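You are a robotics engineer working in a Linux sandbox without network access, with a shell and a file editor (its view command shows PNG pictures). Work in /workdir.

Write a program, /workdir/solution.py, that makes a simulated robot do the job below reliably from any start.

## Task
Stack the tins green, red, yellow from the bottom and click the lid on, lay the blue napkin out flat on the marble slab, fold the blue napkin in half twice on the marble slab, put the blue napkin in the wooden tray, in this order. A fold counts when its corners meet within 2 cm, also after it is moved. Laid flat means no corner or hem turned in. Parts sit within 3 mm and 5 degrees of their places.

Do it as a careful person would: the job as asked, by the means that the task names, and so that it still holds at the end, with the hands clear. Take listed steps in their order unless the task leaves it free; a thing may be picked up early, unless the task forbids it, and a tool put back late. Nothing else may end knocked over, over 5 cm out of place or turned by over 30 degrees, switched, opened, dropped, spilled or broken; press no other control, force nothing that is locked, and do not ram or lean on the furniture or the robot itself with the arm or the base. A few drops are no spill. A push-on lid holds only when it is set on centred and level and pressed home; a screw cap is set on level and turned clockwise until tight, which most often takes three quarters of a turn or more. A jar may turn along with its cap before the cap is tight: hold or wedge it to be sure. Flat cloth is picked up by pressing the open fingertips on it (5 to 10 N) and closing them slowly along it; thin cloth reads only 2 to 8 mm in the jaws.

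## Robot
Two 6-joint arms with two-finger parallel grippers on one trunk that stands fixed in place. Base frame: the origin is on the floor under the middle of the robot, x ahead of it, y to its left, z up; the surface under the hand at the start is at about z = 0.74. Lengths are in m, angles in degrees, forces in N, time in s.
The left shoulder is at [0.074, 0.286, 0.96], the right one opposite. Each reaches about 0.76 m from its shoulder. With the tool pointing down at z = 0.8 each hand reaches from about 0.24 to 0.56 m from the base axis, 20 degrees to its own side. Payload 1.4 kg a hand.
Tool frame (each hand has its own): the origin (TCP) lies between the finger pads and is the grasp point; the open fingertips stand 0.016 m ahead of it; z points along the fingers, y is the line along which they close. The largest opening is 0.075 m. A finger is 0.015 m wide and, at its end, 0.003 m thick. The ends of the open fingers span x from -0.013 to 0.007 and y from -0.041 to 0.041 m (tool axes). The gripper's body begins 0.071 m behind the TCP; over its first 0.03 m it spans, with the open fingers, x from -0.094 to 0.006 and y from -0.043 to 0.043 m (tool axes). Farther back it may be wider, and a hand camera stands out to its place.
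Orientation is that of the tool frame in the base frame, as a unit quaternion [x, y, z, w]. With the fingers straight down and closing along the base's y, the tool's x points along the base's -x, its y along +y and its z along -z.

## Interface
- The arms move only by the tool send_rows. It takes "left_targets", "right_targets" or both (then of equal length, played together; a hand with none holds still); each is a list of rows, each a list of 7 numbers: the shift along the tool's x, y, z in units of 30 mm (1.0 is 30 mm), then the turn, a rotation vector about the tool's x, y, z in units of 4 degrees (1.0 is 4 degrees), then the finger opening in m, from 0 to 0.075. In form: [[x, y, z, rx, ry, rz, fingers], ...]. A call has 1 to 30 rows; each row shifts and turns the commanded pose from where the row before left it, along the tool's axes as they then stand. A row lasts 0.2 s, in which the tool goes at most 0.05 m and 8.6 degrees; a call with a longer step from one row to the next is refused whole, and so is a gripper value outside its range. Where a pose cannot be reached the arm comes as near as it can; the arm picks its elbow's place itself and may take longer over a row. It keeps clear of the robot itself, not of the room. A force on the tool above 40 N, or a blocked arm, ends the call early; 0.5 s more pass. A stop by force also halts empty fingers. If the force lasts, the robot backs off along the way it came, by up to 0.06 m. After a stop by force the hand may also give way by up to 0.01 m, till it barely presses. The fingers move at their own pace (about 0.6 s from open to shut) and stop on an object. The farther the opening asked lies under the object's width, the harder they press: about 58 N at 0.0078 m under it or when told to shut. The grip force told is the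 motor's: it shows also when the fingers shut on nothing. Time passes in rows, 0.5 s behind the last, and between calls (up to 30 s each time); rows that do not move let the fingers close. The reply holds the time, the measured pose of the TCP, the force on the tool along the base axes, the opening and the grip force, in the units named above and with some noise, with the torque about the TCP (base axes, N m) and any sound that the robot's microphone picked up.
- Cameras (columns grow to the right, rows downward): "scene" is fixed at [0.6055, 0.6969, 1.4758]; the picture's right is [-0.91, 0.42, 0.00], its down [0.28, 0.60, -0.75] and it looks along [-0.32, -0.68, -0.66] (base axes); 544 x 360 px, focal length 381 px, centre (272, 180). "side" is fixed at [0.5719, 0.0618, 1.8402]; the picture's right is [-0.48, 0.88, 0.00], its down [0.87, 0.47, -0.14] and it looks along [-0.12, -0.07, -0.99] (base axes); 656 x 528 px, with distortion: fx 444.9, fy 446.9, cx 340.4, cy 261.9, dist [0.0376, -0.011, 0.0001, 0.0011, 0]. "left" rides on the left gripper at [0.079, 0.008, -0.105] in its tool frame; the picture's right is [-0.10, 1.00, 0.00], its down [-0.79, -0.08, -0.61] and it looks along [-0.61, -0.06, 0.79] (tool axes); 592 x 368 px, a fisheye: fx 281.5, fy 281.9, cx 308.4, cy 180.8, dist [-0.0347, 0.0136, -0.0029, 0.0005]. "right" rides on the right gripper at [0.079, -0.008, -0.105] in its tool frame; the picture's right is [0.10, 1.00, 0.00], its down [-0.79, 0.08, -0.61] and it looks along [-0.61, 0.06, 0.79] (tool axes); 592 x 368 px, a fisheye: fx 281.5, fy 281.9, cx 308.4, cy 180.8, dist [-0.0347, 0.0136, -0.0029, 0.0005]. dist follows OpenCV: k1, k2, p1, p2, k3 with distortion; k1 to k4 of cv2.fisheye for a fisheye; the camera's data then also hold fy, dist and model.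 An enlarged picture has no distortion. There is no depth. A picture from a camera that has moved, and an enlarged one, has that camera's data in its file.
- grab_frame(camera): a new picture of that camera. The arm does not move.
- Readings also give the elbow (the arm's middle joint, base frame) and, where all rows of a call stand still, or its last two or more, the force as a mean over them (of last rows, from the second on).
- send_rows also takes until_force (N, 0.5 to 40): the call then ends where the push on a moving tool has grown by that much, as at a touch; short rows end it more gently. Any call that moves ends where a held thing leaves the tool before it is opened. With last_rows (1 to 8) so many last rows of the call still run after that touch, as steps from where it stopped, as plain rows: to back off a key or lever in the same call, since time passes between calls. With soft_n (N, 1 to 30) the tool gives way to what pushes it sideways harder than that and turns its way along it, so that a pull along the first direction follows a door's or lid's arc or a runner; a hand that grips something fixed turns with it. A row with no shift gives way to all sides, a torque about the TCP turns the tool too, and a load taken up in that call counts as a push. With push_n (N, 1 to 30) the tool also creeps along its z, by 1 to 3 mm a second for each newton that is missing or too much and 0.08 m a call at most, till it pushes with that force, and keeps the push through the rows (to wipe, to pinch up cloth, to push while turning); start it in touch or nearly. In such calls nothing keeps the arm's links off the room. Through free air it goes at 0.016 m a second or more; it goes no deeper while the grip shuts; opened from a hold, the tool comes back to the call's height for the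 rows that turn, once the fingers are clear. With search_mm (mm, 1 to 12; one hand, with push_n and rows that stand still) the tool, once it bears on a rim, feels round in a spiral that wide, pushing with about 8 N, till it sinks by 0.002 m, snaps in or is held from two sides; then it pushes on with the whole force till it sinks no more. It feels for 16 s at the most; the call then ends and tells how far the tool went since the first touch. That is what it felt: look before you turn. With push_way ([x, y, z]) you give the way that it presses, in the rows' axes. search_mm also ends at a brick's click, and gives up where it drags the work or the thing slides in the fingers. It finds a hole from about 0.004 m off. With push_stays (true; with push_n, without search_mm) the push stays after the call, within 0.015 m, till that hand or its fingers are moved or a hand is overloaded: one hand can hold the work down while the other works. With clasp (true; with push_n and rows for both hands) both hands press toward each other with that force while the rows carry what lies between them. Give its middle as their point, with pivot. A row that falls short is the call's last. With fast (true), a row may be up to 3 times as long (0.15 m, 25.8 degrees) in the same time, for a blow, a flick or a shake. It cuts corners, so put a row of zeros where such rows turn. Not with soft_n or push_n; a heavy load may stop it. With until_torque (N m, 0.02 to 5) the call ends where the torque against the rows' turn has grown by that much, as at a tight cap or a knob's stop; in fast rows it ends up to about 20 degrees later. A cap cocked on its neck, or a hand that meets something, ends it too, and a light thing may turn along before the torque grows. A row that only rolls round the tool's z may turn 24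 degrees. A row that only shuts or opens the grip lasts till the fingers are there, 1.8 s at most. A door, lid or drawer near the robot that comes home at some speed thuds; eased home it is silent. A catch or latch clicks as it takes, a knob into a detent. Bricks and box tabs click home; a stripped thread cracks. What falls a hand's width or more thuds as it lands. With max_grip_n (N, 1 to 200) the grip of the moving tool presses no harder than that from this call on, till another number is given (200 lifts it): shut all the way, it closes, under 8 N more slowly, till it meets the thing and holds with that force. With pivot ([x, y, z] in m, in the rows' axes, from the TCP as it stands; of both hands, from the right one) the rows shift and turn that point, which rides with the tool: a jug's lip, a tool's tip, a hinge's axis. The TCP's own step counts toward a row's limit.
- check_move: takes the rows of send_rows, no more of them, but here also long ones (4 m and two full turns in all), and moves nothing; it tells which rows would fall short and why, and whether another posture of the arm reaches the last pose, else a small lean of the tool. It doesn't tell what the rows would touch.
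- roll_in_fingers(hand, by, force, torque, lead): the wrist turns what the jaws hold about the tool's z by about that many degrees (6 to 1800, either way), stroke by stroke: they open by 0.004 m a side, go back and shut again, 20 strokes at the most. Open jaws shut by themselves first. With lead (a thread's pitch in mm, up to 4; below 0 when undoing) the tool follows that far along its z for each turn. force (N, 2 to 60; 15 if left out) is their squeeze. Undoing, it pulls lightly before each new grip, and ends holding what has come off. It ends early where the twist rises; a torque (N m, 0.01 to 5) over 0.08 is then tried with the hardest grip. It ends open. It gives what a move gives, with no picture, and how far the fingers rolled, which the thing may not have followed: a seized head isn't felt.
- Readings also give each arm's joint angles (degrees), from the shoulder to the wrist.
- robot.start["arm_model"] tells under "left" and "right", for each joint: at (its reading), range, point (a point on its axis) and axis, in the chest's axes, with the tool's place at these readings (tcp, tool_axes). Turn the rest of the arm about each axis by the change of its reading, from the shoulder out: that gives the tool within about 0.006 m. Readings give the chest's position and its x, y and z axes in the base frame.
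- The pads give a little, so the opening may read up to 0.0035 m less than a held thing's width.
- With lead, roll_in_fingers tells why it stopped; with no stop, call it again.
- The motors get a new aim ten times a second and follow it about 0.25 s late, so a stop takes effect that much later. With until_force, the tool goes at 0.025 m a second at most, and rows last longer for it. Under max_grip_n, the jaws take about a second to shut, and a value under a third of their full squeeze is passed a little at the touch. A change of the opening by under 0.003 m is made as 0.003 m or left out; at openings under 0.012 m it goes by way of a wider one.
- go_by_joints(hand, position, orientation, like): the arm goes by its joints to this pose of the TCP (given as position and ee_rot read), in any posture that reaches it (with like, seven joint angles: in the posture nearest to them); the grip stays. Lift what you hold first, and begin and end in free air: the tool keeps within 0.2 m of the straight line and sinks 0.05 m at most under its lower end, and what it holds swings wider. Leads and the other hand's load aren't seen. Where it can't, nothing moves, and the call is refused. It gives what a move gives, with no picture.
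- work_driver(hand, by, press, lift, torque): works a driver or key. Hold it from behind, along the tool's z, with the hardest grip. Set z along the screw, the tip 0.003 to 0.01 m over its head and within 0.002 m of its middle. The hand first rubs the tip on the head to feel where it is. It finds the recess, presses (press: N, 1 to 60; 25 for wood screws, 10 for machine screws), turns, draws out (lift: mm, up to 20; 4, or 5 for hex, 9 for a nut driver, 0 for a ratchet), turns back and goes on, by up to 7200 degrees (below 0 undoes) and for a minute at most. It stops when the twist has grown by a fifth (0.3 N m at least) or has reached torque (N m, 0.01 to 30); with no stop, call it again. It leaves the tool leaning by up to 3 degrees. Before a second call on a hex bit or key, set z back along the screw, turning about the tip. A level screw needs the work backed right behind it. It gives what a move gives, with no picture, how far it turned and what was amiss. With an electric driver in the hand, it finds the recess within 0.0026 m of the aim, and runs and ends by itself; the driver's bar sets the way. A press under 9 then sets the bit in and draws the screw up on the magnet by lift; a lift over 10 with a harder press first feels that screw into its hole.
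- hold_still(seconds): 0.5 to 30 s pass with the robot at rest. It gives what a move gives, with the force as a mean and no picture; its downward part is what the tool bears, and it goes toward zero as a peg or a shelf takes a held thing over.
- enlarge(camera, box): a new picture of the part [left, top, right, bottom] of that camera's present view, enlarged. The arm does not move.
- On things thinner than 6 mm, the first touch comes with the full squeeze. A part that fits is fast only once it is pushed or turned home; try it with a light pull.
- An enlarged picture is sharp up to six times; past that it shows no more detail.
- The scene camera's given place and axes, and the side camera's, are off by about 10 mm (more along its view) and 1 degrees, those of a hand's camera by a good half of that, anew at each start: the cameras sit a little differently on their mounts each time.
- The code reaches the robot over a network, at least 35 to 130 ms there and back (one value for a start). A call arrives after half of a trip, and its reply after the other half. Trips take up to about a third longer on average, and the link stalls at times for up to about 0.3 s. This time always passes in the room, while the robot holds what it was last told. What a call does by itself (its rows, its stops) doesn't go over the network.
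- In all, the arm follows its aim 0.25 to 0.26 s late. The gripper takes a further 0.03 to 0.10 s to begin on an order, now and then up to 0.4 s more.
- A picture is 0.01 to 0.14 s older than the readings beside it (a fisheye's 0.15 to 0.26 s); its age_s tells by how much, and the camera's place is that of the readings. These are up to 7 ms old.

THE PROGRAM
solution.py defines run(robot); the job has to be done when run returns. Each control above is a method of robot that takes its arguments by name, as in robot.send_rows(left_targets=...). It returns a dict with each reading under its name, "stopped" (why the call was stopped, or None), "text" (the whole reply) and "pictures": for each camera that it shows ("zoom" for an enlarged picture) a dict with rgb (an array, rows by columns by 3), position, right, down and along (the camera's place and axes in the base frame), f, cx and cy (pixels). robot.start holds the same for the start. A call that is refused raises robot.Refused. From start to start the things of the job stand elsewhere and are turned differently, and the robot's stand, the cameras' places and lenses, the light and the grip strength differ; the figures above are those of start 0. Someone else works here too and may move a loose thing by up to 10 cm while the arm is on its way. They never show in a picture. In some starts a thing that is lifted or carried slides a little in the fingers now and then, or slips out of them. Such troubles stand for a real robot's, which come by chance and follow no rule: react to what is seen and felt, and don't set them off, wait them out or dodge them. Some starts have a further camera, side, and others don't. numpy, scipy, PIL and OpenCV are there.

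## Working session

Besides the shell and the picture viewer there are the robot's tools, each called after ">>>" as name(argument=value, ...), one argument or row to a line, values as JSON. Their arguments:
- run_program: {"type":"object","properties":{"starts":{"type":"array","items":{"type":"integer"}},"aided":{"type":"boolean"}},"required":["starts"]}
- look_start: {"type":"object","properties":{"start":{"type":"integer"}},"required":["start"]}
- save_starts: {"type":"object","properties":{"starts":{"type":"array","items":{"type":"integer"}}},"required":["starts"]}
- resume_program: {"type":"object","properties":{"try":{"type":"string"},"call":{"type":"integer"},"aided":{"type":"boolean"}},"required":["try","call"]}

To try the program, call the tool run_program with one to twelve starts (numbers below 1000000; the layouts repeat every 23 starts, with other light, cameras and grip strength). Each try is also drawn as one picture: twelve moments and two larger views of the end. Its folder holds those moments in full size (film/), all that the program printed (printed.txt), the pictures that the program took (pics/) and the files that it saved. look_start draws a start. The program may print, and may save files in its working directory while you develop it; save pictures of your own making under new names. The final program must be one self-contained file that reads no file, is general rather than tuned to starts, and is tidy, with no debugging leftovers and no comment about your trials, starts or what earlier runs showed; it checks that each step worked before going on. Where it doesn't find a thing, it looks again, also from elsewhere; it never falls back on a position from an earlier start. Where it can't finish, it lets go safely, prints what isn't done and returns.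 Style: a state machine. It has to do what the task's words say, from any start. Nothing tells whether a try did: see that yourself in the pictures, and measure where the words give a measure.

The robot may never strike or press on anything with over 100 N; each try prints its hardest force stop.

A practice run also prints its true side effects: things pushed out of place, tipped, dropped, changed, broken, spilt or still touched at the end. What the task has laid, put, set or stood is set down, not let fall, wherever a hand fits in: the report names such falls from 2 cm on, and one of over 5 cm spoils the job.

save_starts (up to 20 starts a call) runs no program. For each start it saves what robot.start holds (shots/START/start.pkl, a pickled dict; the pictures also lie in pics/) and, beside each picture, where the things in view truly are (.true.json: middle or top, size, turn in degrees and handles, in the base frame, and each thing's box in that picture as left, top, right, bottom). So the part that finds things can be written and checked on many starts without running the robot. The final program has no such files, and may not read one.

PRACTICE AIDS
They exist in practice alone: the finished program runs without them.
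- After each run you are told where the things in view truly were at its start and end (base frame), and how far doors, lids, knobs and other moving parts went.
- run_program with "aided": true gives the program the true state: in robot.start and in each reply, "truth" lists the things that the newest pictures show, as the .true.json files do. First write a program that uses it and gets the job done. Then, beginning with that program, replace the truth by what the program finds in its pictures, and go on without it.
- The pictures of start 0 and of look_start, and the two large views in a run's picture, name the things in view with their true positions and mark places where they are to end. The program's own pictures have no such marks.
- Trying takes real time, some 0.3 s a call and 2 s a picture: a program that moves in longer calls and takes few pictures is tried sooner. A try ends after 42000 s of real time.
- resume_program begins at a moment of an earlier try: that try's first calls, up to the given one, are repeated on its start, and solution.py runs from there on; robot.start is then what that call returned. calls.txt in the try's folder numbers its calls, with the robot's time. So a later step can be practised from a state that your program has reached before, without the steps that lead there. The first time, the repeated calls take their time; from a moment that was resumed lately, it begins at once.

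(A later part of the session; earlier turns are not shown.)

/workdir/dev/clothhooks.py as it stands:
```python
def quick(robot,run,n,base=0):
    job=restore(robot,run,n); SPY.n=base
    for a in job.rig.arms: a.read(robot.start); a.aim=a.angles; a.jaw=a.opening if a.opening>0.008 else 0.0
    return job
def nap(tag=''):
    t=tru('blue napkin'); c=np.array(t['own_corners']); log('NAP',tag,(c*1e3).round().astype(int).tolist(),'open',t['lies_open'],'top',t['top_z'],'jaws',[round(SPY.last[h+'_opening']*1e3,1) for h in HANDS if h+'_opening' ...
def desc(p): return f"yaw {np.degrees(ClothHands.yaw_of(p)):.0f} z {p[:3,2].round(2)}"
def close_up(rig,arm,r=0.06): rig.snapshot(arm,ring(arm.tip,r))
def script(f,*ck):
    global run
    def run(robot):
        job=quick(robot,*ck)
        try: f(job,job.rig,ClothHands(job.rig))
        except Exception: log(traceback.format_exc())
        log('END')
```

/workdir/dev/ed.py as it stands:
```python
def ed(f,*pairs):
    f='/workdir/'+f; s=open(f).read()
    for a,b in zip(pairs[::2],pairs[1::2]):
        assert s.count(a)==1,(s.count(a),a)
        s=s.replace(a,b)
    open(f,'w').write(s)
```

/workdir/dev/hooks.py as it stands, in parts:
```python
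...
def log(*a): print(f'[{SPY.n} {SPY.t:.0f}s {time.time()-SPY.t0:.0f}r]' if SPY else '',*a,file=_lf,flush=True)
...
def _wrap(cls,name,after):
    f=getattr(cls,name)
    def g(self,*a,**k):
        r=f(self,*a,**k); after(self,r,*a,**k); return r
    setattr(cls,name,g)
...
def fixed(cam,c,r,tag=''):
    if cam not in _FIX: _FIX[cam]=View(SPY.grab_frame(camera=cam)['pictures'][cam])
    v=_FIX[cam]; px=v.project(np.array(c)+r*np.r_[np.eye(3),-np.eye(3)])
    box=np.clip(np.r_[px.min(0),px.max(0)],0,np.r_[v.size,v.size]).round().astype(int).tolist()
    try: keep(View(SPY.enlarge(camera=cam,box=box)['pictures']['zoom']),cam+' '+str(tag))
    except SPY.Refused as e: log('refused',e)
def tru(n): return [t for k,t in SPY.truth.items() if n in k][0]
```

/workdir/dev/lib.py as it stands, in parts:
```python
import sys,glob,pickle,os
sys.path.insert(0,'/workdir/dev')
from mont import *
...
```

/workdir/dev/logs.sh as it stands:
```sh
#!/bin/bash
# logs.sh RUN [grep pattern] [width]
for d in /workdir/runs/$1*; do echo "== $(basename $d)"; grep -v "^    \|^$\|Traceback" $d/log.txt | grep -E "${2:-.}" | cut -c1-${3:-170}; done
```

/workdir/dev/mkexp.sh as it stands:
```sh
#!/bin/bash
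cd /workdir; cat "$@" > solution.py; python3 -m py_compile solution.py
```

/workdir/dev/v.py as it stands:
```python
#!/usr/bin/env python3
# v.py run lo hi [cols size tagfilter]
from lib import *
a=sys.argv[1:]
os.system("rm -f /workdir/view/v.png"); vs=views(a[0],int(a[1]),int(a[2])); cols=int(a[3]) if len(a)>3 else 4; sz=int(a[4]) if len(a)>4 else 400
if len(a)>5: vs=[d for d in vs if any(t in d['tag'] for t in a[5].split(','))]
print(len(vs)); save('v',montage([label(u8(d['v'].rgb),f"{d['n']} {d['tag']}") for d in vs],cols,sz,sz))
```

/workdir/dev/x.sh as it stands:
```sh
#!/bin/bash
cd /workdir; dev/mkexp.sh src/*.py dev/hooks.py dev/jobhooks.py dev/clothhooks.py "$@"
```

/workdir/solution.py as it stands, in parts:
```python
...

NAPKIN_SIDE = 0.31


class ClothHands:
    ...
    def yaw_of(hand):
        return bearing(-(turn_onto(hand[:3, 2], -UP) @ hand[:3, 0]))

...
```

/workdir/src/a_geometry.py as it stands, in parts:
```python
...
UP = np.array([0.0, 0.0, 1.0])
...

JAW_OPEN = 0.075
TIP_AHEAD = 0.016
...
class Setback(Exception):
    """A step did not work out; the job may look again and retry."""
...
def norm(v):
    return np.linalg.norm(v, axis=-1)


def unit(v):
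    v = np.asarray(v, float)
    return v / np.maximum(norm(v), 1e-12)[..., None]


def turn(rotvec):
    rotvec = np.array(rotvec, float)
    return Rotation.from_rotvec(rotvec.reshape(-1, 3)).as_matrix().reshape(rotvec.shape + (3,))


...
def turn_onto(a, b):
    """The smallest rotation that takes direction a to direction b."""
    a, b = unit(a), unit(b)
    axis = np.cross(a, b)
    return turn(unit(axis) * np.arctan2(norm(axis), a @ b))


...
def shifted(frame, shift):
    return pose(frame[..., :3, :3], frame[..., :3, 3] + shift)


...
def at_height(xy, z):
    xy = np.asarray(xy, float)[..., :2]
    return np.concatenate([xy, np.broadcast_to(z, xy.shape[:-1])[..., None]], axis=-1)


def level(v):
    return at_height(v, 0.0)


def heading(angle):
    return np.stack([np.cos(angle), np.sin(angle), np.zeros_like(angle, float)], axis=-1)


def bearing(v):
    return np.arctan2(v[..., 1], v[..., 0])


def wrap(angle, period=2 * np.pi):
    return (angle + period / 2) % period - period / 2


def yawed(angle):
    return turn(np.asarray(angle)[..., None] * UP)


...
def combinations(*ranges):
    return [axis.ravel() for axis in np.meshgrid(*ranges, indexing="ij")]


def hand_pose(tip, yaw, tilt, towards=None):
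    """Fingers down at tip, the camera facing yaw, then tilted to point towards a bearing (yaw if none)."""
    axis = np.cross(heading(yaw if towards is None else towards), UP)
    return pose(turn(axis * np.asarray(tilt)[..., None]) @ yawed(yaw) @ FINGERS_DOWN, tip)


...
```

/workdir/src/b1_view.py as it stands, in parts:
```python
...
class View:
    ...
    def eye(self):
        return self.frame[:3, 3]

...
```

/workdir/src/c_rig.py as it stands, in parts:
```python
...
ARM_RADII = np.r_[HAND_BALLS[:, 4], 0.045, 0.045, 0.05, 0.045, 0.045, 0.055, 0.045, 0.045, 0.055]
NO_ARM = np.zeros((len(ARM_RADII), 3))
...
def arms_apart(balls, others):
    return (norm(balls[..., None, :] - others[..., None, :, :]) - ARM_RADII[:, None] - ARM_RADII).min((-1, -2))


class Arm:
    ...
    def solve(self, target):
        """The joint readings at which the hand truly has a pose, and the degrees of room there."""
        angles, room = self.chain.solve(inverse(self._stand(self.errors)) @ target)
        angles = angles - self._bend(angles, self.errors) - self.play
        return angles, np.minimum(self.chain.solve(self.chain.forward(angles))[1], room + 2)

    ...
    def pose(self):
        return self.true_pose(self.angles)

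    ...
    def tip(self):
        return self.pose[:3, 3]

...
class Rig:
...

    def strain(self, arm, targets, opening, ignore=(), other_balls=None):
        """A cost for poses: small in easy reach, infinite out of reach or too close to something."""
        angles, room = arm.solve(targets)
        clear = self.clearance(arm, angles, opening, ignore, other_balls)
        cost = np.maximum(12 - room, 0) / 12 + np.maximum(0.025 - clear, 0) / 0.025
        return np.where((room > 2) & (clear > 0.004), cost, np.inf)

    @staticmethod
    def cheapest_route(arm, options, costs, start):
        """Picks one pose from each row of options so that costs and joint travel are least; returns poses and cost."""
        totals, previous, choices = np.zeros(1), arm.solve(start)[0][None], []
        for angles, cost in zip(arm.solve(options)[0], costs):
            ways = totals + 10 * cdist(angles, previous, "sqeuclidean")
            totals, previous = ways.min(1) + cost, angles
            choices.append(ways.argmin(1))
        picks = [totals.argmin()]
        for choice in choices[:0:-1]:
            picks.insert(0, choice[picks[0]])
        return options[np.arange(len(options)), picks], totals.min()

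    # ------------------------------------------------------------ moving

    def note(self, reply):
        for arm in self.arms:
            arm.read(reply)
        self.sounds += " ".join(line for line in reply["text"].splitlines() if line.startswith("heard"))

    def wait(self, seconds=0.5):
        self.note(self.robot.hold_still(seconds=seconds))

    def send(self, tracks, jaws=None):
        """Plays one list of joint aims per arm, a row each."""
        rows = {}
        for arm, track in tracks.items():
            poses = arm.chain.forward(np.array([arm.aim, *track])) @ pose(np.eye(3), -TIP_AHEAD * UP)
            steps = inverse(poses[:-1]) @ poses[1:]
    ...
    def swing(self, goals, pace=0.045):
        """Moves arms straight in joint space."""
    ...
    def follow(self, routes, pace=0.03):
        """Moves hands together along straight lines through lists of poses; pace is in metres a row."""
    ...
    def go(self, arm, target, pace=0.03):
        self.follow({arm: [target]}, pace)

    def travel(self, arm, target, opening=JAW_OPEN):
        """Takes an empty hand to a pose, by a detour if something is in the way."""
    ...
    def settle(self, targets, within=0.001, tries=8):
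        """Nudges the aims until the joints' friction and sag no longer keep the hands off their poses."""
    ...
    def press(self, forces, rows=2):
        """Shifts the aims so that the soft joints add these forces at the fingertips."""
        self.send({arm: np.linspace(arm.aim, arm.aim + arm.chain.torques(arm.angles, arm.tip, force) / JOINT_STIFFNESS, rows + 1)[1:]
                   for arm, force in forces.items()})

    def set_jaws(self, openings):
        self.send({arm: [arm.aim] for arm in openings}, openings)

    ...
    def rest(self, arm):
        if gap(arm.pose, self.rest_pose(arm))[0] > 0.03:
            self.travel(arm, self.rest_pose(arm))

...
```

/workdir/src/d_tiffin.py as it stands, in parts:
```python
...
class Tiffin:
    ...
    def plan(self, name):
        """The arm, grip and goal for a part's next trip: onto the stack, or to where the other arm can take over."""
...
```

View /workdir/view/v.png

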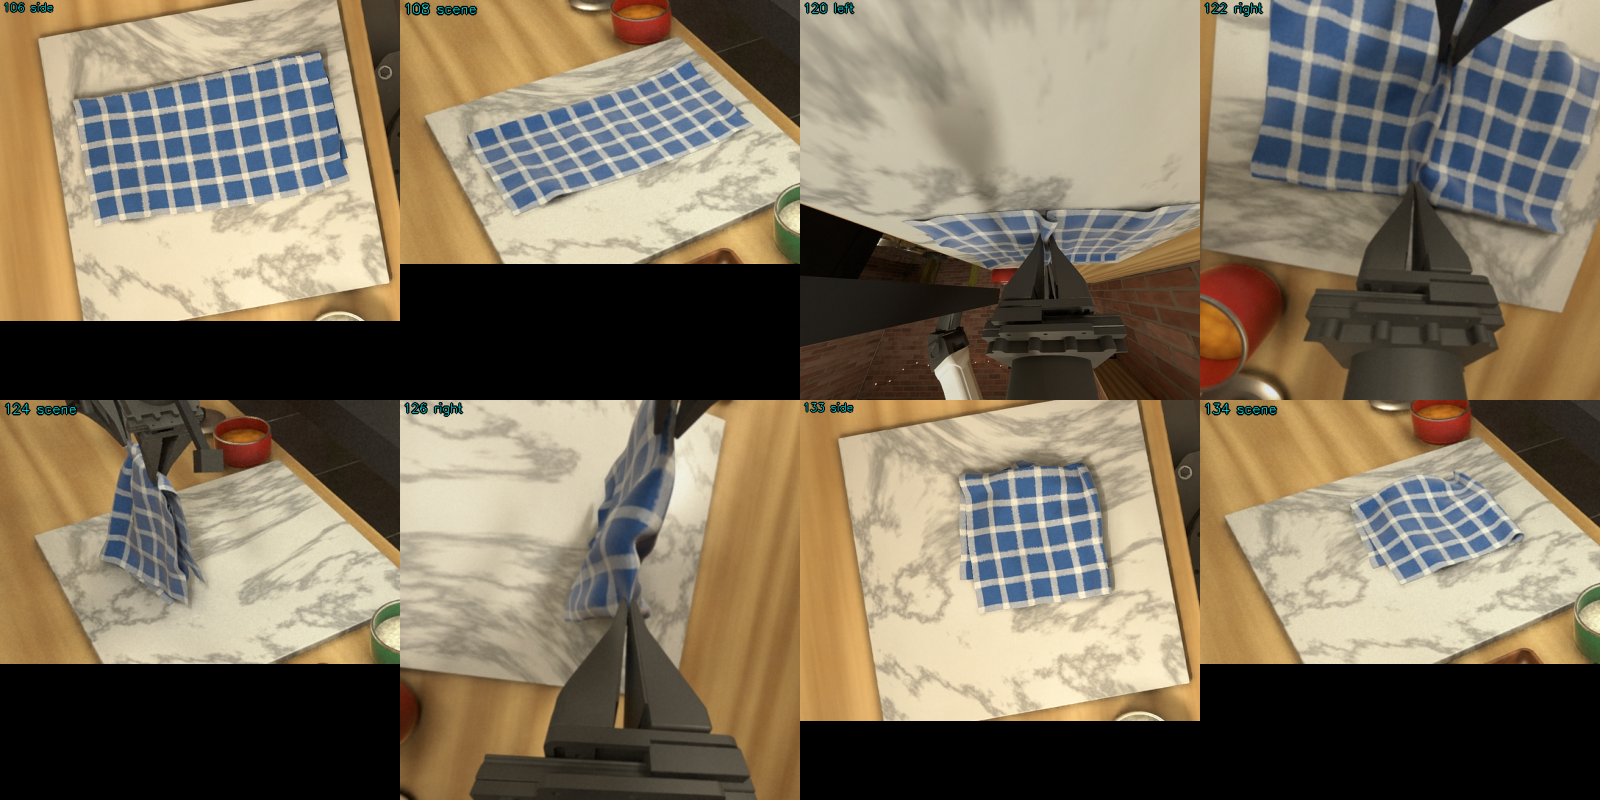

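```bash
cd /workdir && cat > src/e_cloth.py <<'E'


# ---------------------------------------------------------------- handling cloth

@dataclass
class Bite:
    """Where a hand pinches the cloth, the bearing along which its jaws close, and the points it then goes through."""
    point: np.ndarray
    closing: float
    way: list


class ClothHands:
    """Pinching cloth up, carrying it and letting it go, with one hand or both."""

    def __init__(self, rig):
        self.rig = rig

    # ------------------------------------------------------------ planning

    def pinch_options(self, arm, bite, twist, keenness):
        """The cheapest hand poses for a bite that is to be turned by twist, with both fingertips level, and their costs."""
        rolls, tilts = np.radians(combinations(np.arange(-112, 113, 8), np.arange(-42, 46, 6)))
        yaws = arm.outward(bite.point) + rolls
        lowest_edge = np.clip(0.05 * tilts, -0.008, 0.006)[:, None] * [1, 0, 0]
        poses = hand_pose(bite.point, yaws, tilts) @ pose(np.eye(3), -lowest_edge)
        overturn = np.maximum(np.abs(yaws + twist - arm.outward(bite.way[-1])) - 1.85, 0)
        costs = (sum(self.rig.strain(arm, shifted(poses, lift * UP), 0.04, other_balls=NO_ARM) for lift in (0, 0.035))
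                 + keenness * (wrap(yaws + np.pi / 2 - bite.closing, np.pi) ** 2 + overturn ** 2) + tilts ** 2 + 0.02 * rolls ** 2)
        cheapest = np.argsort(costs)[:100]
        return poses[cheapest], costs[cheapest]

    def plan_pinches(self, bites, twist=0.0, keenness=3.0):
        """A pose for each hand's bite, and their cost."""
        poses, costs = zip(*(self.pinch_options(arm, bite, twist, keenness) for arm, bite in bites.items()))
        total = costs[0]
        if len(bites) == 2:
            first, second = (arm.balls(arm.solve(options)[0], 0.04) for arm, options in zip(bites, poses))
            apart = arms_apart(first[:, None], second)
            total = costs[0][:, None] + costs[1] + np.where(apart > 0.012, np.maximum(1 - apart / 0.04, 0), np.inf)
        picks = np.unravel_index(total.argmin(), total.shape)
        return {arm: options[pick] for arm, options, pick in zip(bites, poses, picks)}, total.min()

    def nearest_route(self, arm, start, wishes, other_balls):
        """Hand poses at the wished places, turned no more than reach and room demand, least of all at the end."""
        rolls, outward, sideways = np.radians(combinations(np.arange(-60, 61, 15), np.arange(-45, 91, 15), np.arange(-45, 46, 15)))
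        bearings = arm.outward(wishes[:, None, :3, 3])
        leans = outward[:, None] * heading(bearings - np.pi / 2) + sideways[:, None] * heading(bearings)
        options = pose(turn(leans) @ yawed(rolls) @ wishes[:, None, :3, :3], wishes[:, None, :3, 3])
        weights = 0.5 + 8 * np.linspace(0, 1, len(wishes))[:, None] ** 8
        costs = 3 * self.rig.strain(arm, options, 0.025, other_balls=other_balls) + weights * (norm(leans) ** 2 + 2 * rolls ** 2)
        return self.rig.cheapest_route(arm, options, costs, start)

    def plan_carry(self, starts, ways, twist=0.0, lean=0.0):
        """Routes through each hand's points, and their cost; the hands turn by twist and end leaning into the last leg."""
        ways = {arm: np.array([starts[arm][:3, 3], *way]) for arm, way in ways.items()}
        legs = np.diff(list(ways.values()), axis=1)
        counts = np.ceil(norm(legs).max(0) / 0.04).astype(int)
        shares = np.linspace(0, 1, counts.sum() + 1)[1:]
        lean_axis = np.cross(UP, unit(level(legs[:, -1].sum(0))))
        turns = turn(lean * shares[:, None] ** 2 * lean_axis) @ yawed(twist * np.minimum(2 * shares, 1))
        wishes = {arm: pose(turns @ starts[arm][:3, :3],
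                            np.concatenate([np.linspace(a, b, n + 1)[1:] for a, b, n in zip(way, way[1:], counts)]))
                  for arm, way in ways.items()}
        plans = []
        for order in itertools.permutations(ways):
            routes, total = dict(wishes), 0.0
            for arm in order:
                other = self.rig.other(arm)
                balls = other.balls(other.solve(routes[other])[0], 0.025)[:, None] if other in routes else None
                routes[arm], cost = self.nearest_route(arm, starts[arm], wishes[arm], balls)
                total += cost
            plans.append((routes, total / len(shares)))
        return min(plans, key=lambda plan: plan[1])

    # ------------------------------------------------------------ doing

    def pinch(self, poses, width=0.03, force=6.0):
        """Presses the open fingertips on the cloth and draws them together."""
        rig = self.rig
        for arm, target in poses.items():
            rig.travel(arm, shifted(target, 0.035 * UP - 0.025 * target[:3, 2]), width)
        over = {arm: shifted(target, 0.006 * UP) for arm, target in poses.items()}
        rig.follow({arm: [shifted(target, 0.025 * UP), target] for arm, target in over.items()}, 0.015)
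        rig.settle(over, 0.0012, 4)
        relaxed = {arm: arm.aim for arm in poses}
        rig.press({arm: -(force + 1.5) * UP for arm in poses}, 3)
        openings = np.r_[np.arange(width, 0.005, -0.004), 0]
        with contextlib.suppress(Setback):
            rig.send({arm: [arm.aim] * len(openings) for arm in poses}, dict.fromkeys(poses, openings))
        rig.set_jaws(dict.fromkeys(poses, 0.0))
        rig.swing(relaxed, 0.01)

    def release(self, arms):
        rig = self.rig
        rig.set_jaws(dict.fromkeys(arms, 0.025))
        rig.follow({arm: [shifted(arm.pose, -0.035 * arm.pose[:3, 2]), shifted(arm.pose, 0.02 * UP - 0.05 * arm.pose[:3, 2])]
                    for arm in arms}, 0.012)

    def smooth(self, arm, point, outward):
        """Pins the cloth at a point with one fingertip while the other sweeps outward just above it."""
        rig = self.rig
        start = self.plan_pinches({arm: Bite(point + 0.03 * outward, bearing(outward), [point])})[0][arm]
        start = shifted(start, 0.005 * UP - 0.03 * outward)
        outward = start[:3, 1] * np.sign(start[:3, 1] @ outward)
        start[:3, :3] = turn_onto(outward, outward + 0.05 * UP) @ start[:3, :3]
        rig.travel(arm, shifted(start, 0.04 * UP), 0.004)
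        rig.go(arm, start, 0.015)
        rig.settle({arm: start}, 0.0015, 3)
        rig.press({arm: -6 * UP})
        openings = np.linspace(0.011, JAW_OPEN, 12)
        track = arm.solve(shifted(start, openings[:, None] / 2 * (outward + 0.05 * UP)))[0]
        rig.send({arm: track + arm.aim - arm.solve(start)[0]}, {arm: openings})
        rig.go(arm, shifted(arm.pose, 0.05 * UP), 0.015)
E
python3 - <<'E'
import sys; sys.path.insert(0,'/workdir/dev')
from ed import ed
ed('src/a_geometry.py','JAW_OPEN = ','NAPKIN_SIDE = 0.31\n\nJAW_OPEN = ')
ed('src/c_rig.py','''    return (norm(balls[..., None, :] - others[..., None, :, :]) - ARM_RADII[:, None] - ARM_RADII).min((-1, -2))''',
'''    squares = np.sum(balls ** 2, -1)[..., None] + np.sum(others ** 2, -1)[..., None, :] - 2 * balls @ np.swapaxes(others, -1, -2)
    return (np.sqrt(np.abs(squares)) - ARM_RADII[:, None] - ARM_RADII).min((-1, -2))''')
ed('dev/clothhooks.py','ClothHands.yaw_of(p)','bearing(-(turn_onto(p[:3, 2], -UP) @ p[:3, 0]))')
E
cat > exp/common.py <<'E'
ex,ey=np.eye(3)[:2]
def sc(rig,c=None): fixed('scene',rig.slab.centre+0.03*UP if c is None else c,0.2)
def done(rig,H,arms,at=None):
    at=rig.slab.centre if at is None else at
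    H.release(arms); nap('released')
    for a in rig.arms: rig.rest(a)
    fixed('side',at,0.2); sc(rig,at); return at_height(nap(),rig.slab.centre[2])
def midfold(rig,H,pts,end,d,width,force,run=0.30,hang=0.165):
    # pts: arm->point ; end: middle of fold line at the end ; d: drag direction
    arms=list(pts); p=np.array(list(pts.values())); m=p.mean(0); line=bearing(p[0]-p[1]); tw=wrap(bearing(d)+np.pi/2-line,np.pi)
    def at(c,z,t): return c+z*UP+(p-m)@yawed(t).T
    s=end-run*d
    W=np.array([at(m,0.08,0),at((m+s)/2,hang+0.01,tw/2),at(s,hang,tw),at(end-0.16*d,0.10,tw),at(end-0.04*d,0.02,tw),at(end,0.008,tw)])
    bites={a:Bite(p[i],line+np.pi/2,W[:,i]) for i,a in enumerate(arms)}
    P,c1=H.plan_pinches(bites,tw); routes,c2=H.plan_carry(P,{a:b.way for a,b in bites.items()},tw,0.7); log([desc(q) for q in P.values()],c1,[desc(r[-1]) for r in routes.values()],c2)
    H.pinch(P,width,force); nap('pinched')
    k=int(np.argmin(norm(routes[arms[0]][:,:3,3]-W[2,0])))+1
    rig.follow({a:r[:k] for a,r in routes.items()},0.02); nap('hung'); sc(rig,s+0.08*UP)
    rig.follow({a:r[k:] for a,r in routes.items()},0.02); nap('laid')
    return done(rig,H,arms)
E
cat > exp/d1.py <<'E'
def f(job,rig,H):
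    L,R=rig.arms; X,Y,Z=S=rig.slab.centre
    rig.posts['r0']=(np.array([0.258,-0.249,0.79]),0.045)
    fixed('side',rig.slab.centre,0.2); c=at_height(nap(),Z)
    H.smooth(R,c[2]+[0.02,0.03,0],unit([-1,-1,0])); rig.rest(R); c=at_height(nap(),Z)
    d=heading(-2.36)
    c=midfold(rig,H,{L:(c[0]+c[1])/2-0.025*ey+0.005*ex,R:(c[2]+c[3])/2+0.025*ey+0.005*ex},S+0.07*d,d,0.036,6)
    m=c.mean(0); d2=heading(2.36)
    c=midfold(rig,H,{L:m+0.03*d,R:m+0.137*d},S+0.08*d2,d2,0.05,9)
script(f,'015_start1',409,84)
E
dev/x.sh exp/common.py exp/d1.py
```

```text
(no output)
```

>>> resume_program(
  try="017_start1",
  call=84,
  aided=true,
)

```text
start 1: the program ran to its end; ended at 233 s after 47 calls; force stops 0; side effects: none; picture: runs/027_start1/film.png
truly, at the start (base frame, m): green tiffin tin middle [0.3, 0.24, 0.763], turned -172.0 degrees; red tiffin tin middle [0.258, -0.249, 0.763], turned -91.0 degrees; yellow tiffin tin middle [0.304, 0.374, 0.763], turned -49.0 degrees; tiffin lid middle [0.275, -0.375, 0.754], turned -51.0 degrees; blue napkin middle [0.548, -0.281, 0.763], its own corners [[0.548, -0.266, 0.741], [0.613, -0.341, 0.743], [0.574, -0.261, 0.79], [0.461, -0.209, 0.741]], 17% lying open; marble slab top [0.41, -0.01, 0.75], turned -90.0 degrees; lunch tray top [0.501, 0.319, 0.745], turned -91.0 degrees; wooden tray middle [0.501, 0.319, 0.751], turned -91.0 degrees
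truly, at the end (base frame, m): green tiffin tin middle [0.3, 0.24, 0.763], turned -172.0 degrees; red tiffin tin middle [0.258, -0.249, 0.763], turned -91.0 degrees; yellow tiffin tin middle [0.304, 0.374, 0.763], turned -49.0 degrees; tiffin lid middle [0.275, -0.375, 0.754], turned -51.0 degrees; blue napkin middle [0.414, 0.013, 0.755], its own corners [[0.521, 0.041, 0.751], [0.512, 0.004, 0.751], [0.515, 0.007, 0.751], [0.523, 0.02, 0.751]], 27% lying open; marble slab top [0.41, -0.01, 0.75], turned -90.0 degrees; lunch tray top [0.501, 0.319, 0.745], turned -91.0 degrees; wooden tray middle [0.501, 0.319, 0.751], turned -91.0 degrees
```

```bash
cd /workdir && dev/logs.sh 027 . 200; python3 dev/v.py 027 88 999 3 500 2>&1 | tail -1
```

```text
== 027_start1
06:38:17
[86 121s 1r] NAP  [[558, 150, 754], [251, 142, 751], [267, -161, 765], [563, -162, 751]] open 0.96 top 0.765 jaws []
[93 138s 20r] NAP  [[558, 150, 754], [251, 142, 751], [259, -163, 762], [563, -162, 751]] open 0.96 top 0.762 jaws [74.9, 74.9]
[93 138s 22r] ['yaw -91 z [-0.   -0.1  -0.99]', 'yaw 89 z [ 0.    0.1  -0.99]'] 0.10661672501104258 ['yaw -67 z [ 0.09  0.12 -0.99]', 'yaw 134 z [ 0.38  0.53 -0.76]'] 1.6723240348575787
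[101 162s 64r] NAP pinched [[545, 151, 754], [268, 144, 751], [276, -165, 761], [548, -162, 751]] open 0.87 top 0.773 jaws [1.9, 1.9]
[102 168s 88r] NAP hung [[483, 277, 779], [464, 244, 775], [666, 22, 786], [691, 43, 788]] open 0.12 top 0.93 jaws [1.9, 1.9]
[105 173s 110r] NAP laid [[343, 150, 752], [337, 141, 751], [555, -84, 751], [567, -72, 751]] open 0.48 top 0.782 jaws [1.9, 1.9]
[107 176s 116r] NAP released [[344, 149, 752], [338, 141, 751], [555, -84, 751], [567, -72, 751]] open 0.49 top 0.78 jaws [24.7, 24.7]
[111 185s 123r] NAP  [[344, 149, 752], [338, 141, 751], [555, -84, 751], [567, -72, 751]] open 0.49 top 0.78 jaws []
[111 185s 124r] ['yaw 50 z [-0.26 -0.31 -0.91]', 'yaw 39 z [ 0.52  0.42 -0.74]'] 0.8720845173807803 ['yaw 46 z [-0.01 -0.62 -0.79]', 'yaw 67 z [ 0.55  0.29 -0.78]'] 1.992713063561932
[122 211s 184r] NAP pinched [[368, 133, 751], [348, 125, 751], [547, -59, 751], [553, -43, 751]] open 0.43 top 0.776 jaws [2.9, 1.9]
[123 217s 209r] NAP hung [[630, -77, 789], [625, -103, 782], [625, -102, 783], [646, -96, 791]] open 0.08 top 0.933 jaws [2.9, 1.9]
[125 223s 235r] NAP laid [[522, 40, 751], [512, 4, 751], [515, 7, 751], [523, 20, 751]] open 0.26 top 0.785 jaws [2.9, 1.9]
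[127 226s 241r] NAP released [[521, 41, 751], [512, 4, 751], [515, 7, 751], [523, 20, 751]] open 0.27 top 0.783 jaws [25.0, 24.7]
[131 233s 246r] NAP  [[521, 41, 751], [512, 4, 751], [515, 7, 751], [523, 20, 751]] open 0.27 top 0.783 jaws []
[131 233s 246r] END
6
```

View /workdir/view/v.png

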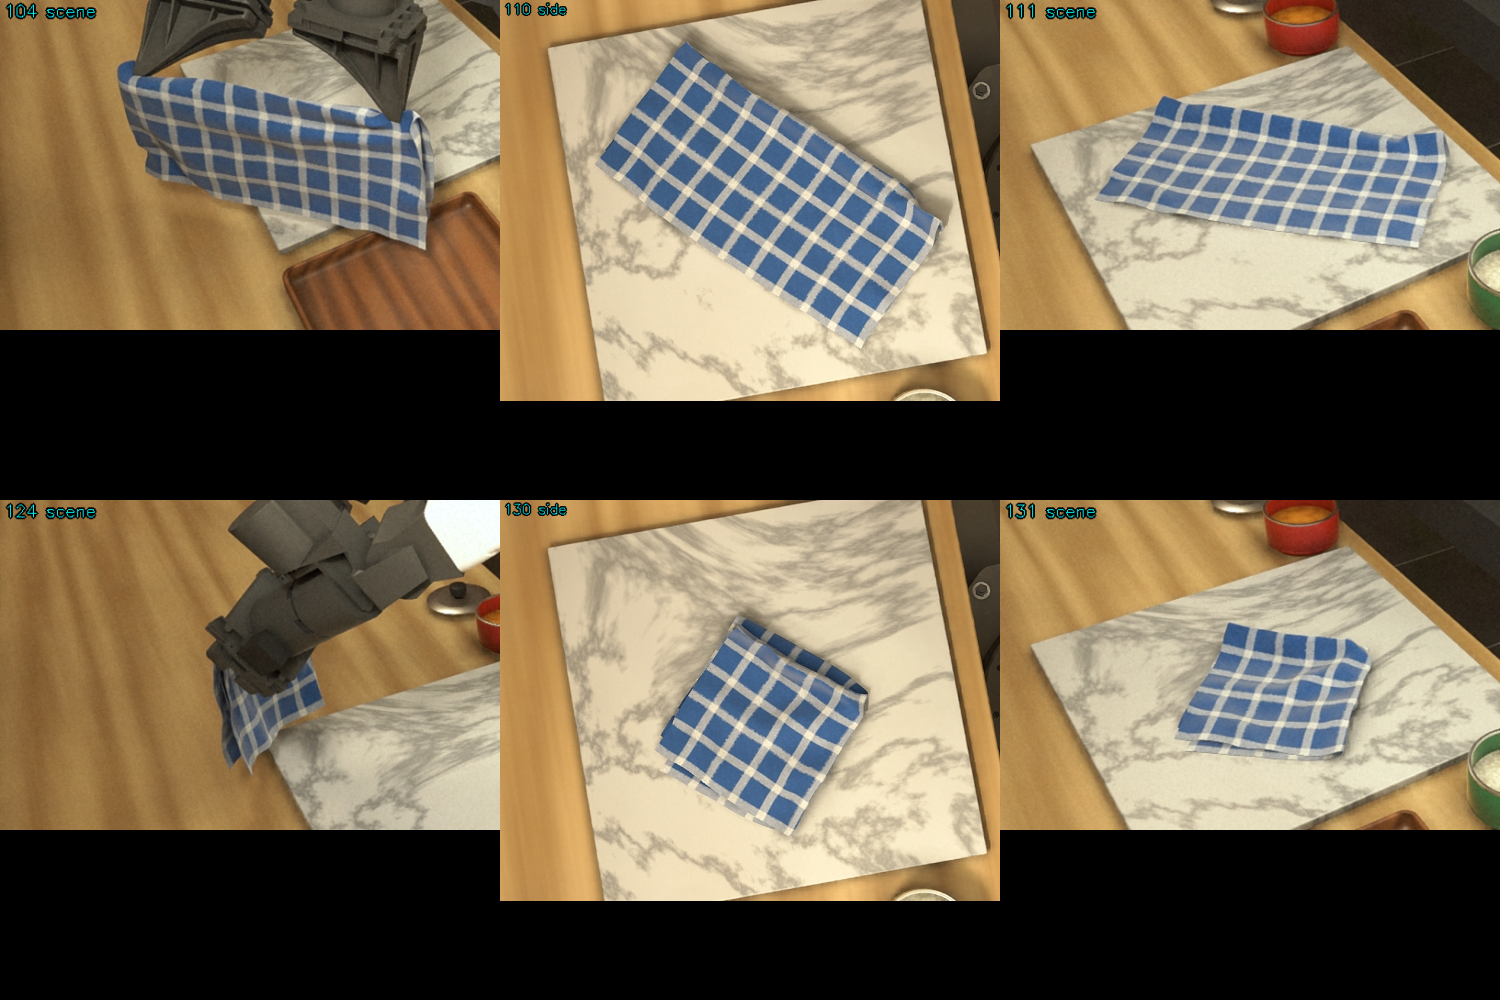

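```bash
cd /workdir && python3 - <<'E'
import sys; sys.path.insert(0,'/workdir/dev')
from ed import ed
ed('exp/common.py','at(end-0.16*d,0.10,tw),at(end-0.04*d,0.02,tw),at(end,0.008,tw)','at(end-0.19*d,0.11,tw),at(end-0.08*d,0.04,tw),at(end,0.03,tw)','tw,0.7)','tw,0.9)')
E
cat > exp/d1.py <<'E'
def f(job,rig,H):
    L,R=rig.arms; X,Y,Z=S=rig.slab.centre
    rig.posts['r0']=(np.array([0.258,-0.249,0.79]),0.045)
    fixed('side',rig.slab.centre,0.2); c=at_height(nap(),Z); c[2,0]=0.254
    d=-ex
    c=midfold(rig,H,{L:(c[0]+c[1])/2-0.03*ey+0.004*ex,R:(c[2]+c[3])/2+0.03*ey+0.004*ex},S+0.07*d-0.015*ey,d,0.03,6)
    m=c.mean(0); d2=ey
    c=midfold(rig,H,{L:m+0.028*d,R:m+0.14*d},S+0.07*d2+0.03*ex,d2,0.04,9)
script(f,'015_start1',409,84)
E
dev/x.sh exp/common.py exp/d1.py
```

```text
(no output)
```

>>> resume_program(
  try="017_start1",
  call=84,
  aided=true,
)

```text
start 1: the program ran to its end; ended at 219 s after 44 calls; force stops 0; side effects: none; picture: runs/028_start1/film.png
truly, at the start (base frame, m): green tiffin tin middle [0.3, 0.24, 0.763], turned -172.0 degrees; red tiffin tin middle [0.258, -0.249, 0.763], turned -91.0 degrees; yellow tiffin tin middle [0.304, 0.374, 0.763], turned -49.0 degrees; tiffin lid middle [0.275, -0.375, 0.754], turned -51.0 degrees; blue napkin middle [0.548, -0.281, 0.763], its own corners [[0.548, -0.266, 0.741], [0.613, -0.341, 0.743], [0.574, -0.261, 0.79], [0.461, -0.209, 0.741]], 17% lying open; marble slab top [0.41, -0.01, 0.75], turned -90.0 degrees; lunch tray top [0.501, 0.319, 0.745], turned -91.0 degrees; wooden tray middle [0.501, 0.319, 0.751], turned -91.0 degrees
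truly, at the end (base frame, m): green tiffin tin middle [0.3, 0.24, 0.763], turned -172.0 degrees; red tiffin tin middle [0.258, -0.249, 0.763], turned -91.0 degrees; yellow tiffin tin middle [0.304, 0.374, 0.763], turned -49.0 degrees; tiffin lid middle [0.275, -0.375, 0.754], turned -51.0 degrees; blue napkin middle [0.508, -0.031, 0.764], its own corners [[0.501, 0.011, 0.751], [0.5, 0.005, 0.751], [0.506, -0.034, 0.753], [0.601, -0.147, 0.749]], 32% lying open; marble slab top [0.41, -0.01, 0.75], turned -90.0 degrees; lunch tray top [0.501, 0.319, 0.745], turned -91.0 degrees; wooden tray middle [0.501, 0.319, 0.751], turned -91.0 degrees
```

```bash
cd /workdir && dev/logs.sh 028 . 200; python3 dev/v.py 028 88 999 3 420 2>&1 | tail -1
```

```text
== 028_start1
06:43:18
[86 121s 1r] NAP  [[558, 150, 754], [251, 142, 751], [267, -161, 765], [563, -162, 751]] open 0.96 top 0.765 jaws []
[86 121s 2r] ['yaw -92 z [ 0.  0. -1.]', 'yaw 90 z [ 0.    0.21 -0.98]'] 0.10246334333454653 ['yaw -97 z [ 0.63  0.11 -0.77]', 'yaw 89 z [ 0.52  0.28 -0.81]'] 2.0767122869522545
[97 147s 45r] NAP pinched [[546, 150, 754], [266, 152, 751], [256, -150, 766], [548, -164, 751]] open 0.92 top 0.766 jaws [1.7, 0.0]
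[98 152s 58r] NAP hung [[651, 134, 780], [654, 93, 767], [472, 149, 766], [574, -87, 751]] open 0.4 top 0.927 jaws [1.7, 0.0]
[101 158s 78r] NAP laid [[462, 170, 758], [479, 135, 765], [348, 137, 766], [527, -41, 751]] open 0.3 top 0.792 jaws [1.7, 0.0]
[103 160s 85r] NAP released [[462, 171, 758], [480, 135, 764], [348, 137, 766], [527, -41, 751]] open 0.31 top 0.789 jaws [24.7, 25.0]
[108 169s 91r] NAP  [[462, 171, 758], [480, 135, 764], [348, 137, 766], [527, -41, 751]] open 0.31 top 0.789 jaws []
[108 169s 93r] ['yaw -29 z [ 0.09 -0.05 -0.99]', 'yaw 170 z [ 0.2  -0.04 -0.98]'] 1.8473640937865259 ['yaw -26 z [ 0.09 -0.81 -0.58]', 'yaw 172 z [ 0.17 -0.19 -0.97]'] 2.569233896912575
[118 192s 135r] NAP pinched [[457, 144, 766], [468, 134, 763], [348, 136, 766], [527, -41, 751]] open 0.3 top 0.784 jaws [1.9, 0.0]
[120 200s 160r] NAP hung [[532, -224, 862], [539, -223, 882], [515, -139, 764], [582, -240, 741]] open 0.15 top 0.942 jaws [1.7, 0.0]
[122 207s 182r] NAP laid [[507, 11, 751], [508, 9, 751], [507, -33, 753], [600, -145, 750]] open 0.32 top 0.797 jaws [1.7, 0.0]
[124 209s 187r] NAP released [[501, 11, 751], [500, 5, 751], [506, -34, 753], [601, -147, 749]] open 0.32 top 0.794 jaws [24.7, 25.0]
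[128 218s 194r] NAP  [[501, 11, 751], [500, 5, 751], [506, -34, 753], [601, -147, 749]] open 0.32 top 0.794 jaws []
[128 218s 194r] END
6
```

View /workdir/view/v.png

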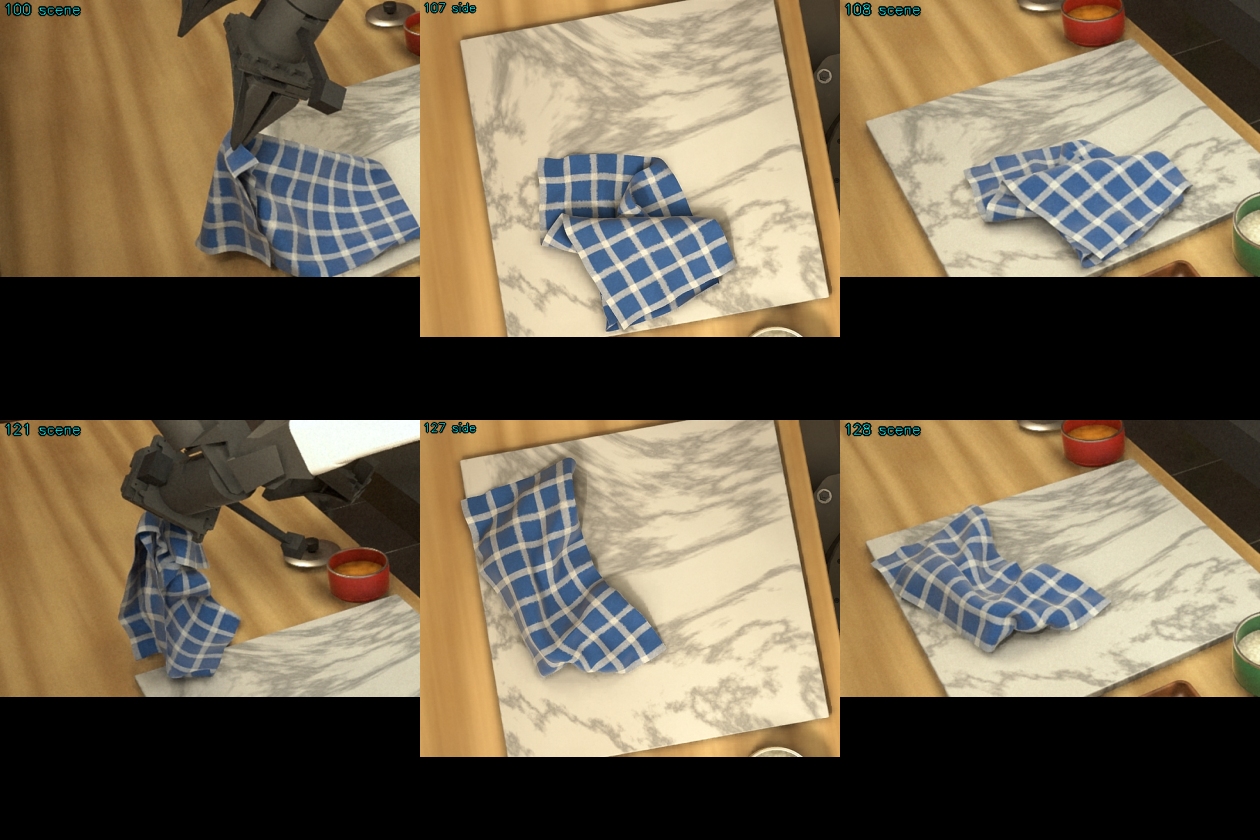

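```bash
cd /workdir && python3 - <<'E'
import sys; sys.path.insert(0,'/workdir/dev')
from ed import ed
ed('src/e_cloth.py','''    def pinch(self, poses, width=0.03, force=6.0):
        """Presses the open fingertips on the cloth and draws them together."""
        rig = self.rig
        for arm, target in poses.items():
            rig.travel(arm, shifted(target, 0.035 * UP - 0.025 * target[:3, 2]), width)
''','''    @staticmethod
    def holds_cloth(arm):
        return 0.0008 < arm.opening < 0.02

    def pinch(self, poses, width, force):
        """Takes hold of the cloth with each hand; one that comes up empty tries again, wider and harder."""
        for arm, target in poses.items():
            self.rig.travel(arm, shifted(target, 0.035 * UP - 0.025 * target[:3, 2]), width)
        for extra in range(3):
            self.draw_together(poses, width + 0.008 * extra, force + 2 * extra)
            poses = {arm: target for arm, target in poses.items() if not self.holds_cloth(arm)}
            if not poses:
                return
            self.rig.follow({arm: [shifted(target, 0.02 * UP)] for arm, target in poses.items()}, 0.01)
        raise Setback("the cloth did not come up between the fingers")

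    def draw_together(self, poses, width, force):
        """Presses the open fingertips on the cloth and closes them slowly."""
        rig = self.rig
        rig.set_jaws(dict.fromkeys(poses, width))
''')
ed('exp/d1.py','d,0.03,6','d,0.042,6','d2,0.04,9','d2,0.046,9')
E
cat >> dev/clothhooks.py <<'E'
_wrap(ClothHands,'draw_together',lambda h,r,p,w,f:log('  drawn',w,f,[(a.name,a.opening,((a.tip-q[:3,3])*1e3).round().tolist()) for a,q in p.items()]))
E
dev/x.sh exp/common.py exp/d1.py
```

```text
(no output)
```

>>> resume_program(
  try="017_start1",
  call=84,
  aided=true,
)

```text
start 1: the program ran to its end; ended at 259 s after 69 calls; force stops 0; side effects: none; picture: runs/029_start1/film.png
truly, at the start (base frame, m): green tiffin tin middle [0.3, 0.24, 0.763], turned -172.0 degrees; red tiffin tin middle [0.258, -0.249, 0.763], turned -91.0 degrees; yellow tiffin tin middle [0.304, 0.374, 0.763], turned -49.0 degrees; tiffin lid middle [0.275, -0.375, 0.754], turned -51.0 degrees; blue napkin middle [0.548, -0.281, 0.763], its own corners [[0.548, -0.266, 0.741], [0.613, -0.341, 0.743], [0.574, -0.261, 0.79], [0.461, -0.209, 0.741]], 17% lying open; marble slab top [0.41, -0.01, 0.75], turned -90.0 degrees; lunch tray top [0.501, 0.319, 0.745], turned -91.0 degrees; wooden tray middle [0.501, 0.319, 0.751], turned -91.0 degrees
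truly, at the end (base frame, m): green tiffin tin middle [0.3, 0.24, 0.763], turned -172.0 degrees; red tiffin tin middle [0.258, -0.249, 0.763], turned -91.0 degrees; yellow tiffin tin middle [0.304, 0.374, 0.763], turned -49.0 degrees; tiffin lid middle [0.275, -0.375, 0.754], turned -51.0 degrees; blue napkin middle [0.439, 0.003, 0.755], its own corners [[0.501, -0.049, 0.751], [0.48, -0.086, 0.751], [0.538, -0.074, 0.751], [0.497, -0.093, 0.751]], 30% lying open; marble slab top [0.41, -0.01, 0.75], turned -90.0 degrees; lunch tray top [0.501, 0.319, 0.745], turned -91.0 degrees; wooden tray middle [0.501, 0.319, 0.751], turned -91.0 degrees
```

```bash
cd /workdir && dev/logs.sh 029 . 200; python3 dev/v.py 029 88 999 3 420 2>&1 | tail -1
```

```text
== 029_start1
06:47:02
[86 121s 1r] NAP  [[558, 150, 754], [251, 142, 751], [267, -161, 765], [563, -162, 751]] open 0.96 top 0.765 jaws []
[86 121s 3r] ['yaw -92 z [ 0.  0. -1.]', 'yaw 90 z [ 0.    0.21 -0.98]'] 0.10246334333454653 ['yaw -97 z [ 0.63  0.11 -0.77]', 'yaw 89 z [ 0.52  0.28 -0.81]'] 2.0767122869522545
[98 149s 53r]   drawn 0.042 6 [('left', 0.0019, [-1.0, 0.0, 4.0]), ('right', 0.0, [-1.0, -0.0, 3.0])]
[109 165s 94r]   drawn 0.05 8 [('right', 0.0017, [-2.0, -3.0, 2.0])]
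[109 165s 94r] NAP pinched [[537, 151, 754], [280, 162, 751], [265, -146, 766], [532, -163, 751]] open 0.85 top 0.777 jaws [1.9, 1.7]
[110 169s 109r] NAP hung [[641, 130, 785], [623, 134, 786], [640, -164, 769], [660, -177, 800]] open 0.12 top 0.933 jaws [1.9, 1.7]
[113 175s 131r] NAP laid [[451, 135, 757], [448, 149, 751], [484, -158, 751], [457, -177, 751]] open 0.45 top 0.799 jaws [1.9, 1.7]
[115 178s 138r] NAP released [[451, 135, 757], [448, 149, 751], [484, -158, 751], [457, -178, 751]] open 0.52 top 0.769 jaws [24.7, 24.7]
[120 187s 144r] NAP  [[451, 135, 757], [448, 149, 751], [484, -158, 751], [457, -178, 751]] open 0.52 top 0.769 jaws []
[120 187s 146r] ['yaw -24 z [ 0.1  -0.04 -0.99]', 'yaw 160 z [ 0.29 -0.11 -0.95]'] 1.7867149343709325 ['yaw -21 z [ 0.1  -0.81 -0.58]', 'yaw 162 z [ 0.26 -0.25 -0.93]'] 2.8953478583542127
[133 214s 201r]   drawn 0.046 9 [('left', 0.0019, [-4.0, -1.0, 8.0]), ('right', 0.0, [-1.0, -2.0, 1.0])]
[144 235s 278r]   drawn 0.054 11 [('right', 0.0026, [-0.0, 1.0, 1.0])]
[144 235s 278r] NAP pinched [[426, 107, 758], [416, 127, 751], [477, -152, 751], [449, -164, 751]] open 0.44 top 0.783 jaws [1.9, 2.6]
[145 241s 300r] NAP hung [[491, -247, 796], [484, -259, 770], [523, -246, 797], [484, -286, 779]] open 0.09 top 0.941 jaws [1.9, 2.6]
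[147 248s 326r] NAP laid [[501, -49, 751], [480, -86, 751], [537, -75, 751], [496, -93, 751]] open 0.27 top 0.802 jaws [1.9, 2.6]
[149 250s 335r] NAP released [[501, -49, 751], [480, -86, 751], [538, -74, 751], [497, -93, 751]] open 0.3 top 0.785 jaws [25.0, 24.7]
[153 259s 341r] NAP  [[501, -49, 751], [480, -86, 751], [538, -74, 751], [497, -93, 751]] open 0.3 top 0.785 jaws []
[153 259s 341r] END
6
```

View /workdir/view/v.png

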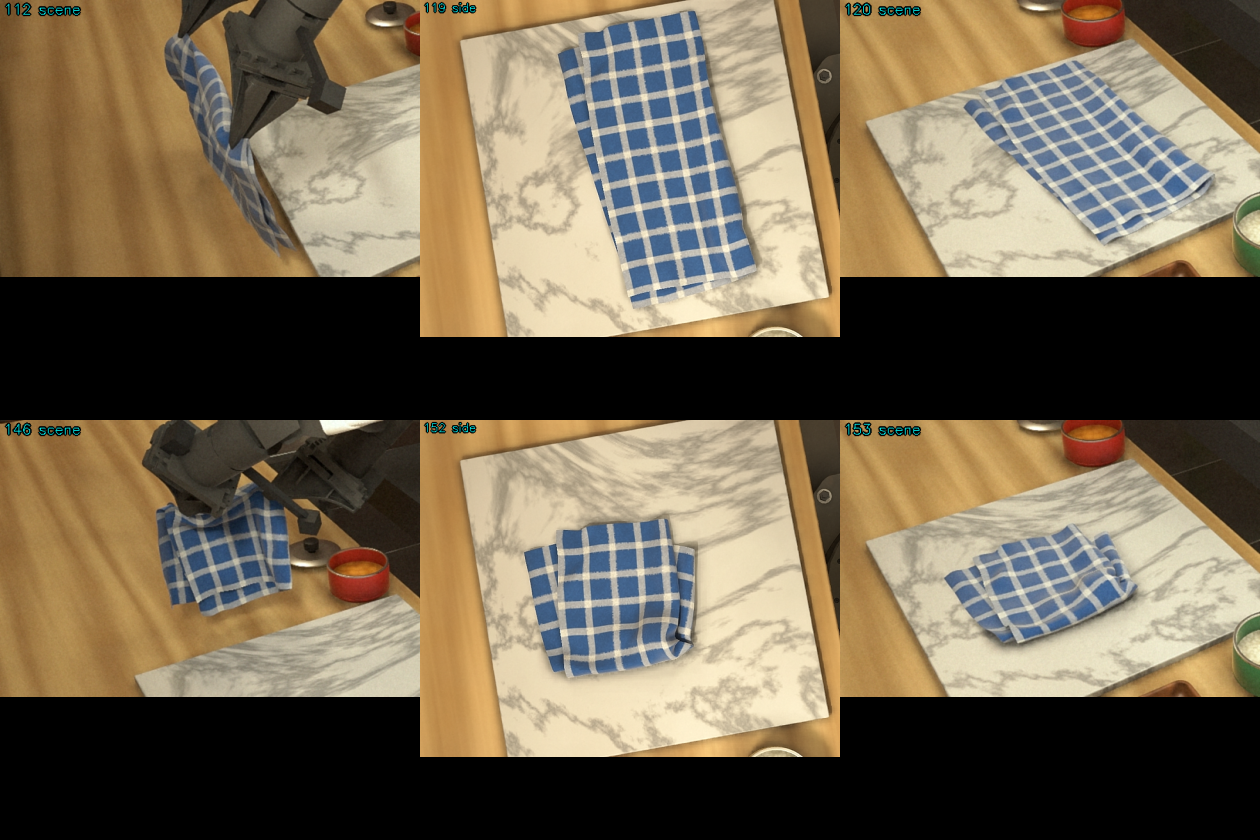

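```bash
cd /workdir && cp exp/d1.py exp/d7.py && cat > exp/d1.py <<'E'
def f(job,rig,H):
    L,R=rig.arms; X,Y,Z=S=rig.slab.centre
    fixed('side',rig.slab.centre,0.2); C=lambda:np.array(tru('napkin')['own_corners'])
    tl=lambda a:round(float(np.degrees(a.pose[2,1])*np.sign(a.pose[0,1])),1)
    for n,(tilt,force,width) in enumerate([(0,7,.042),(1.5,7,.042),(-1.5,7,.042),(3,7,.042),(0,12,.042),(1.5,12,.042),(-1.5,12,.042),(0,4,.042),(0,10,.032),(0,10,.06)]):
        c=at_height(C(),Z); c[2,0]-=0.01
        P,_=H.plan_pinches({a:Bite(p,0.0,[p]) for a,p in {L:(c[0]+c[1])/2-0.03*ey,R:(c[2]+c[3])/2+0.03*ey}.items()})
        P={a:pose(turn(-np.radians(tilt)*ey)@p[:3,:3],p[:3,3]+0.005*UP) for a,p in P.items()}
        if n==0:
            for a,p in P.items(): rig.travel(a,shifted(p,0.03*UP),width)
        for a in P: a.jaw=width
        rig.follow({a:[p] for a,p in P.items()},0.015); rig.settle(P,0.0012,2); t0=[tl(a) for a in P]; c0=C()
        rig.press({a:-(force+1)*UP for a in P},3); t1=[tl(a) for a in P]; z1=[round((a.tip[2]-Z)*1e3,1) for a in P]
        o=np.r_[np.arange(width,0.005,-0.004),0]
        with contextlib.suppress(Setback): rig.send({a:[a.aim]*len(o) for a in P},dict.fromkeys(P,o))
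        d=((C()-c0)[:,0]*1e3).round()
        log(tilt,force,width,'tilt',t0,t1,[tl(a) for a in P],'z',z1,'F',[a.force[2] for a in P],'L',d[[0,1]],'R',d[[3,2]],'jaw',[a.opening for a in P],'ty',[a.pose[1,2].round(2) for a in P])
        o=np.arange(0.005,width+0.012,0.006)
        with contextlib.suppress(Setback): rig.send({a:[a.aim]*len(o) for a in P},dict.fromkeys(P,o))
        rig.follow({a:[shifted(p,0.02*UP)] for a,p in P.items()},0.02); nap()
    fixed('side',rig.slab.centre,0.2); sc(rig)
script(f,'015_start1',409,84)
E
dev/x.sh exp/common.py exp/d1.py
```

```text
(no output)
```

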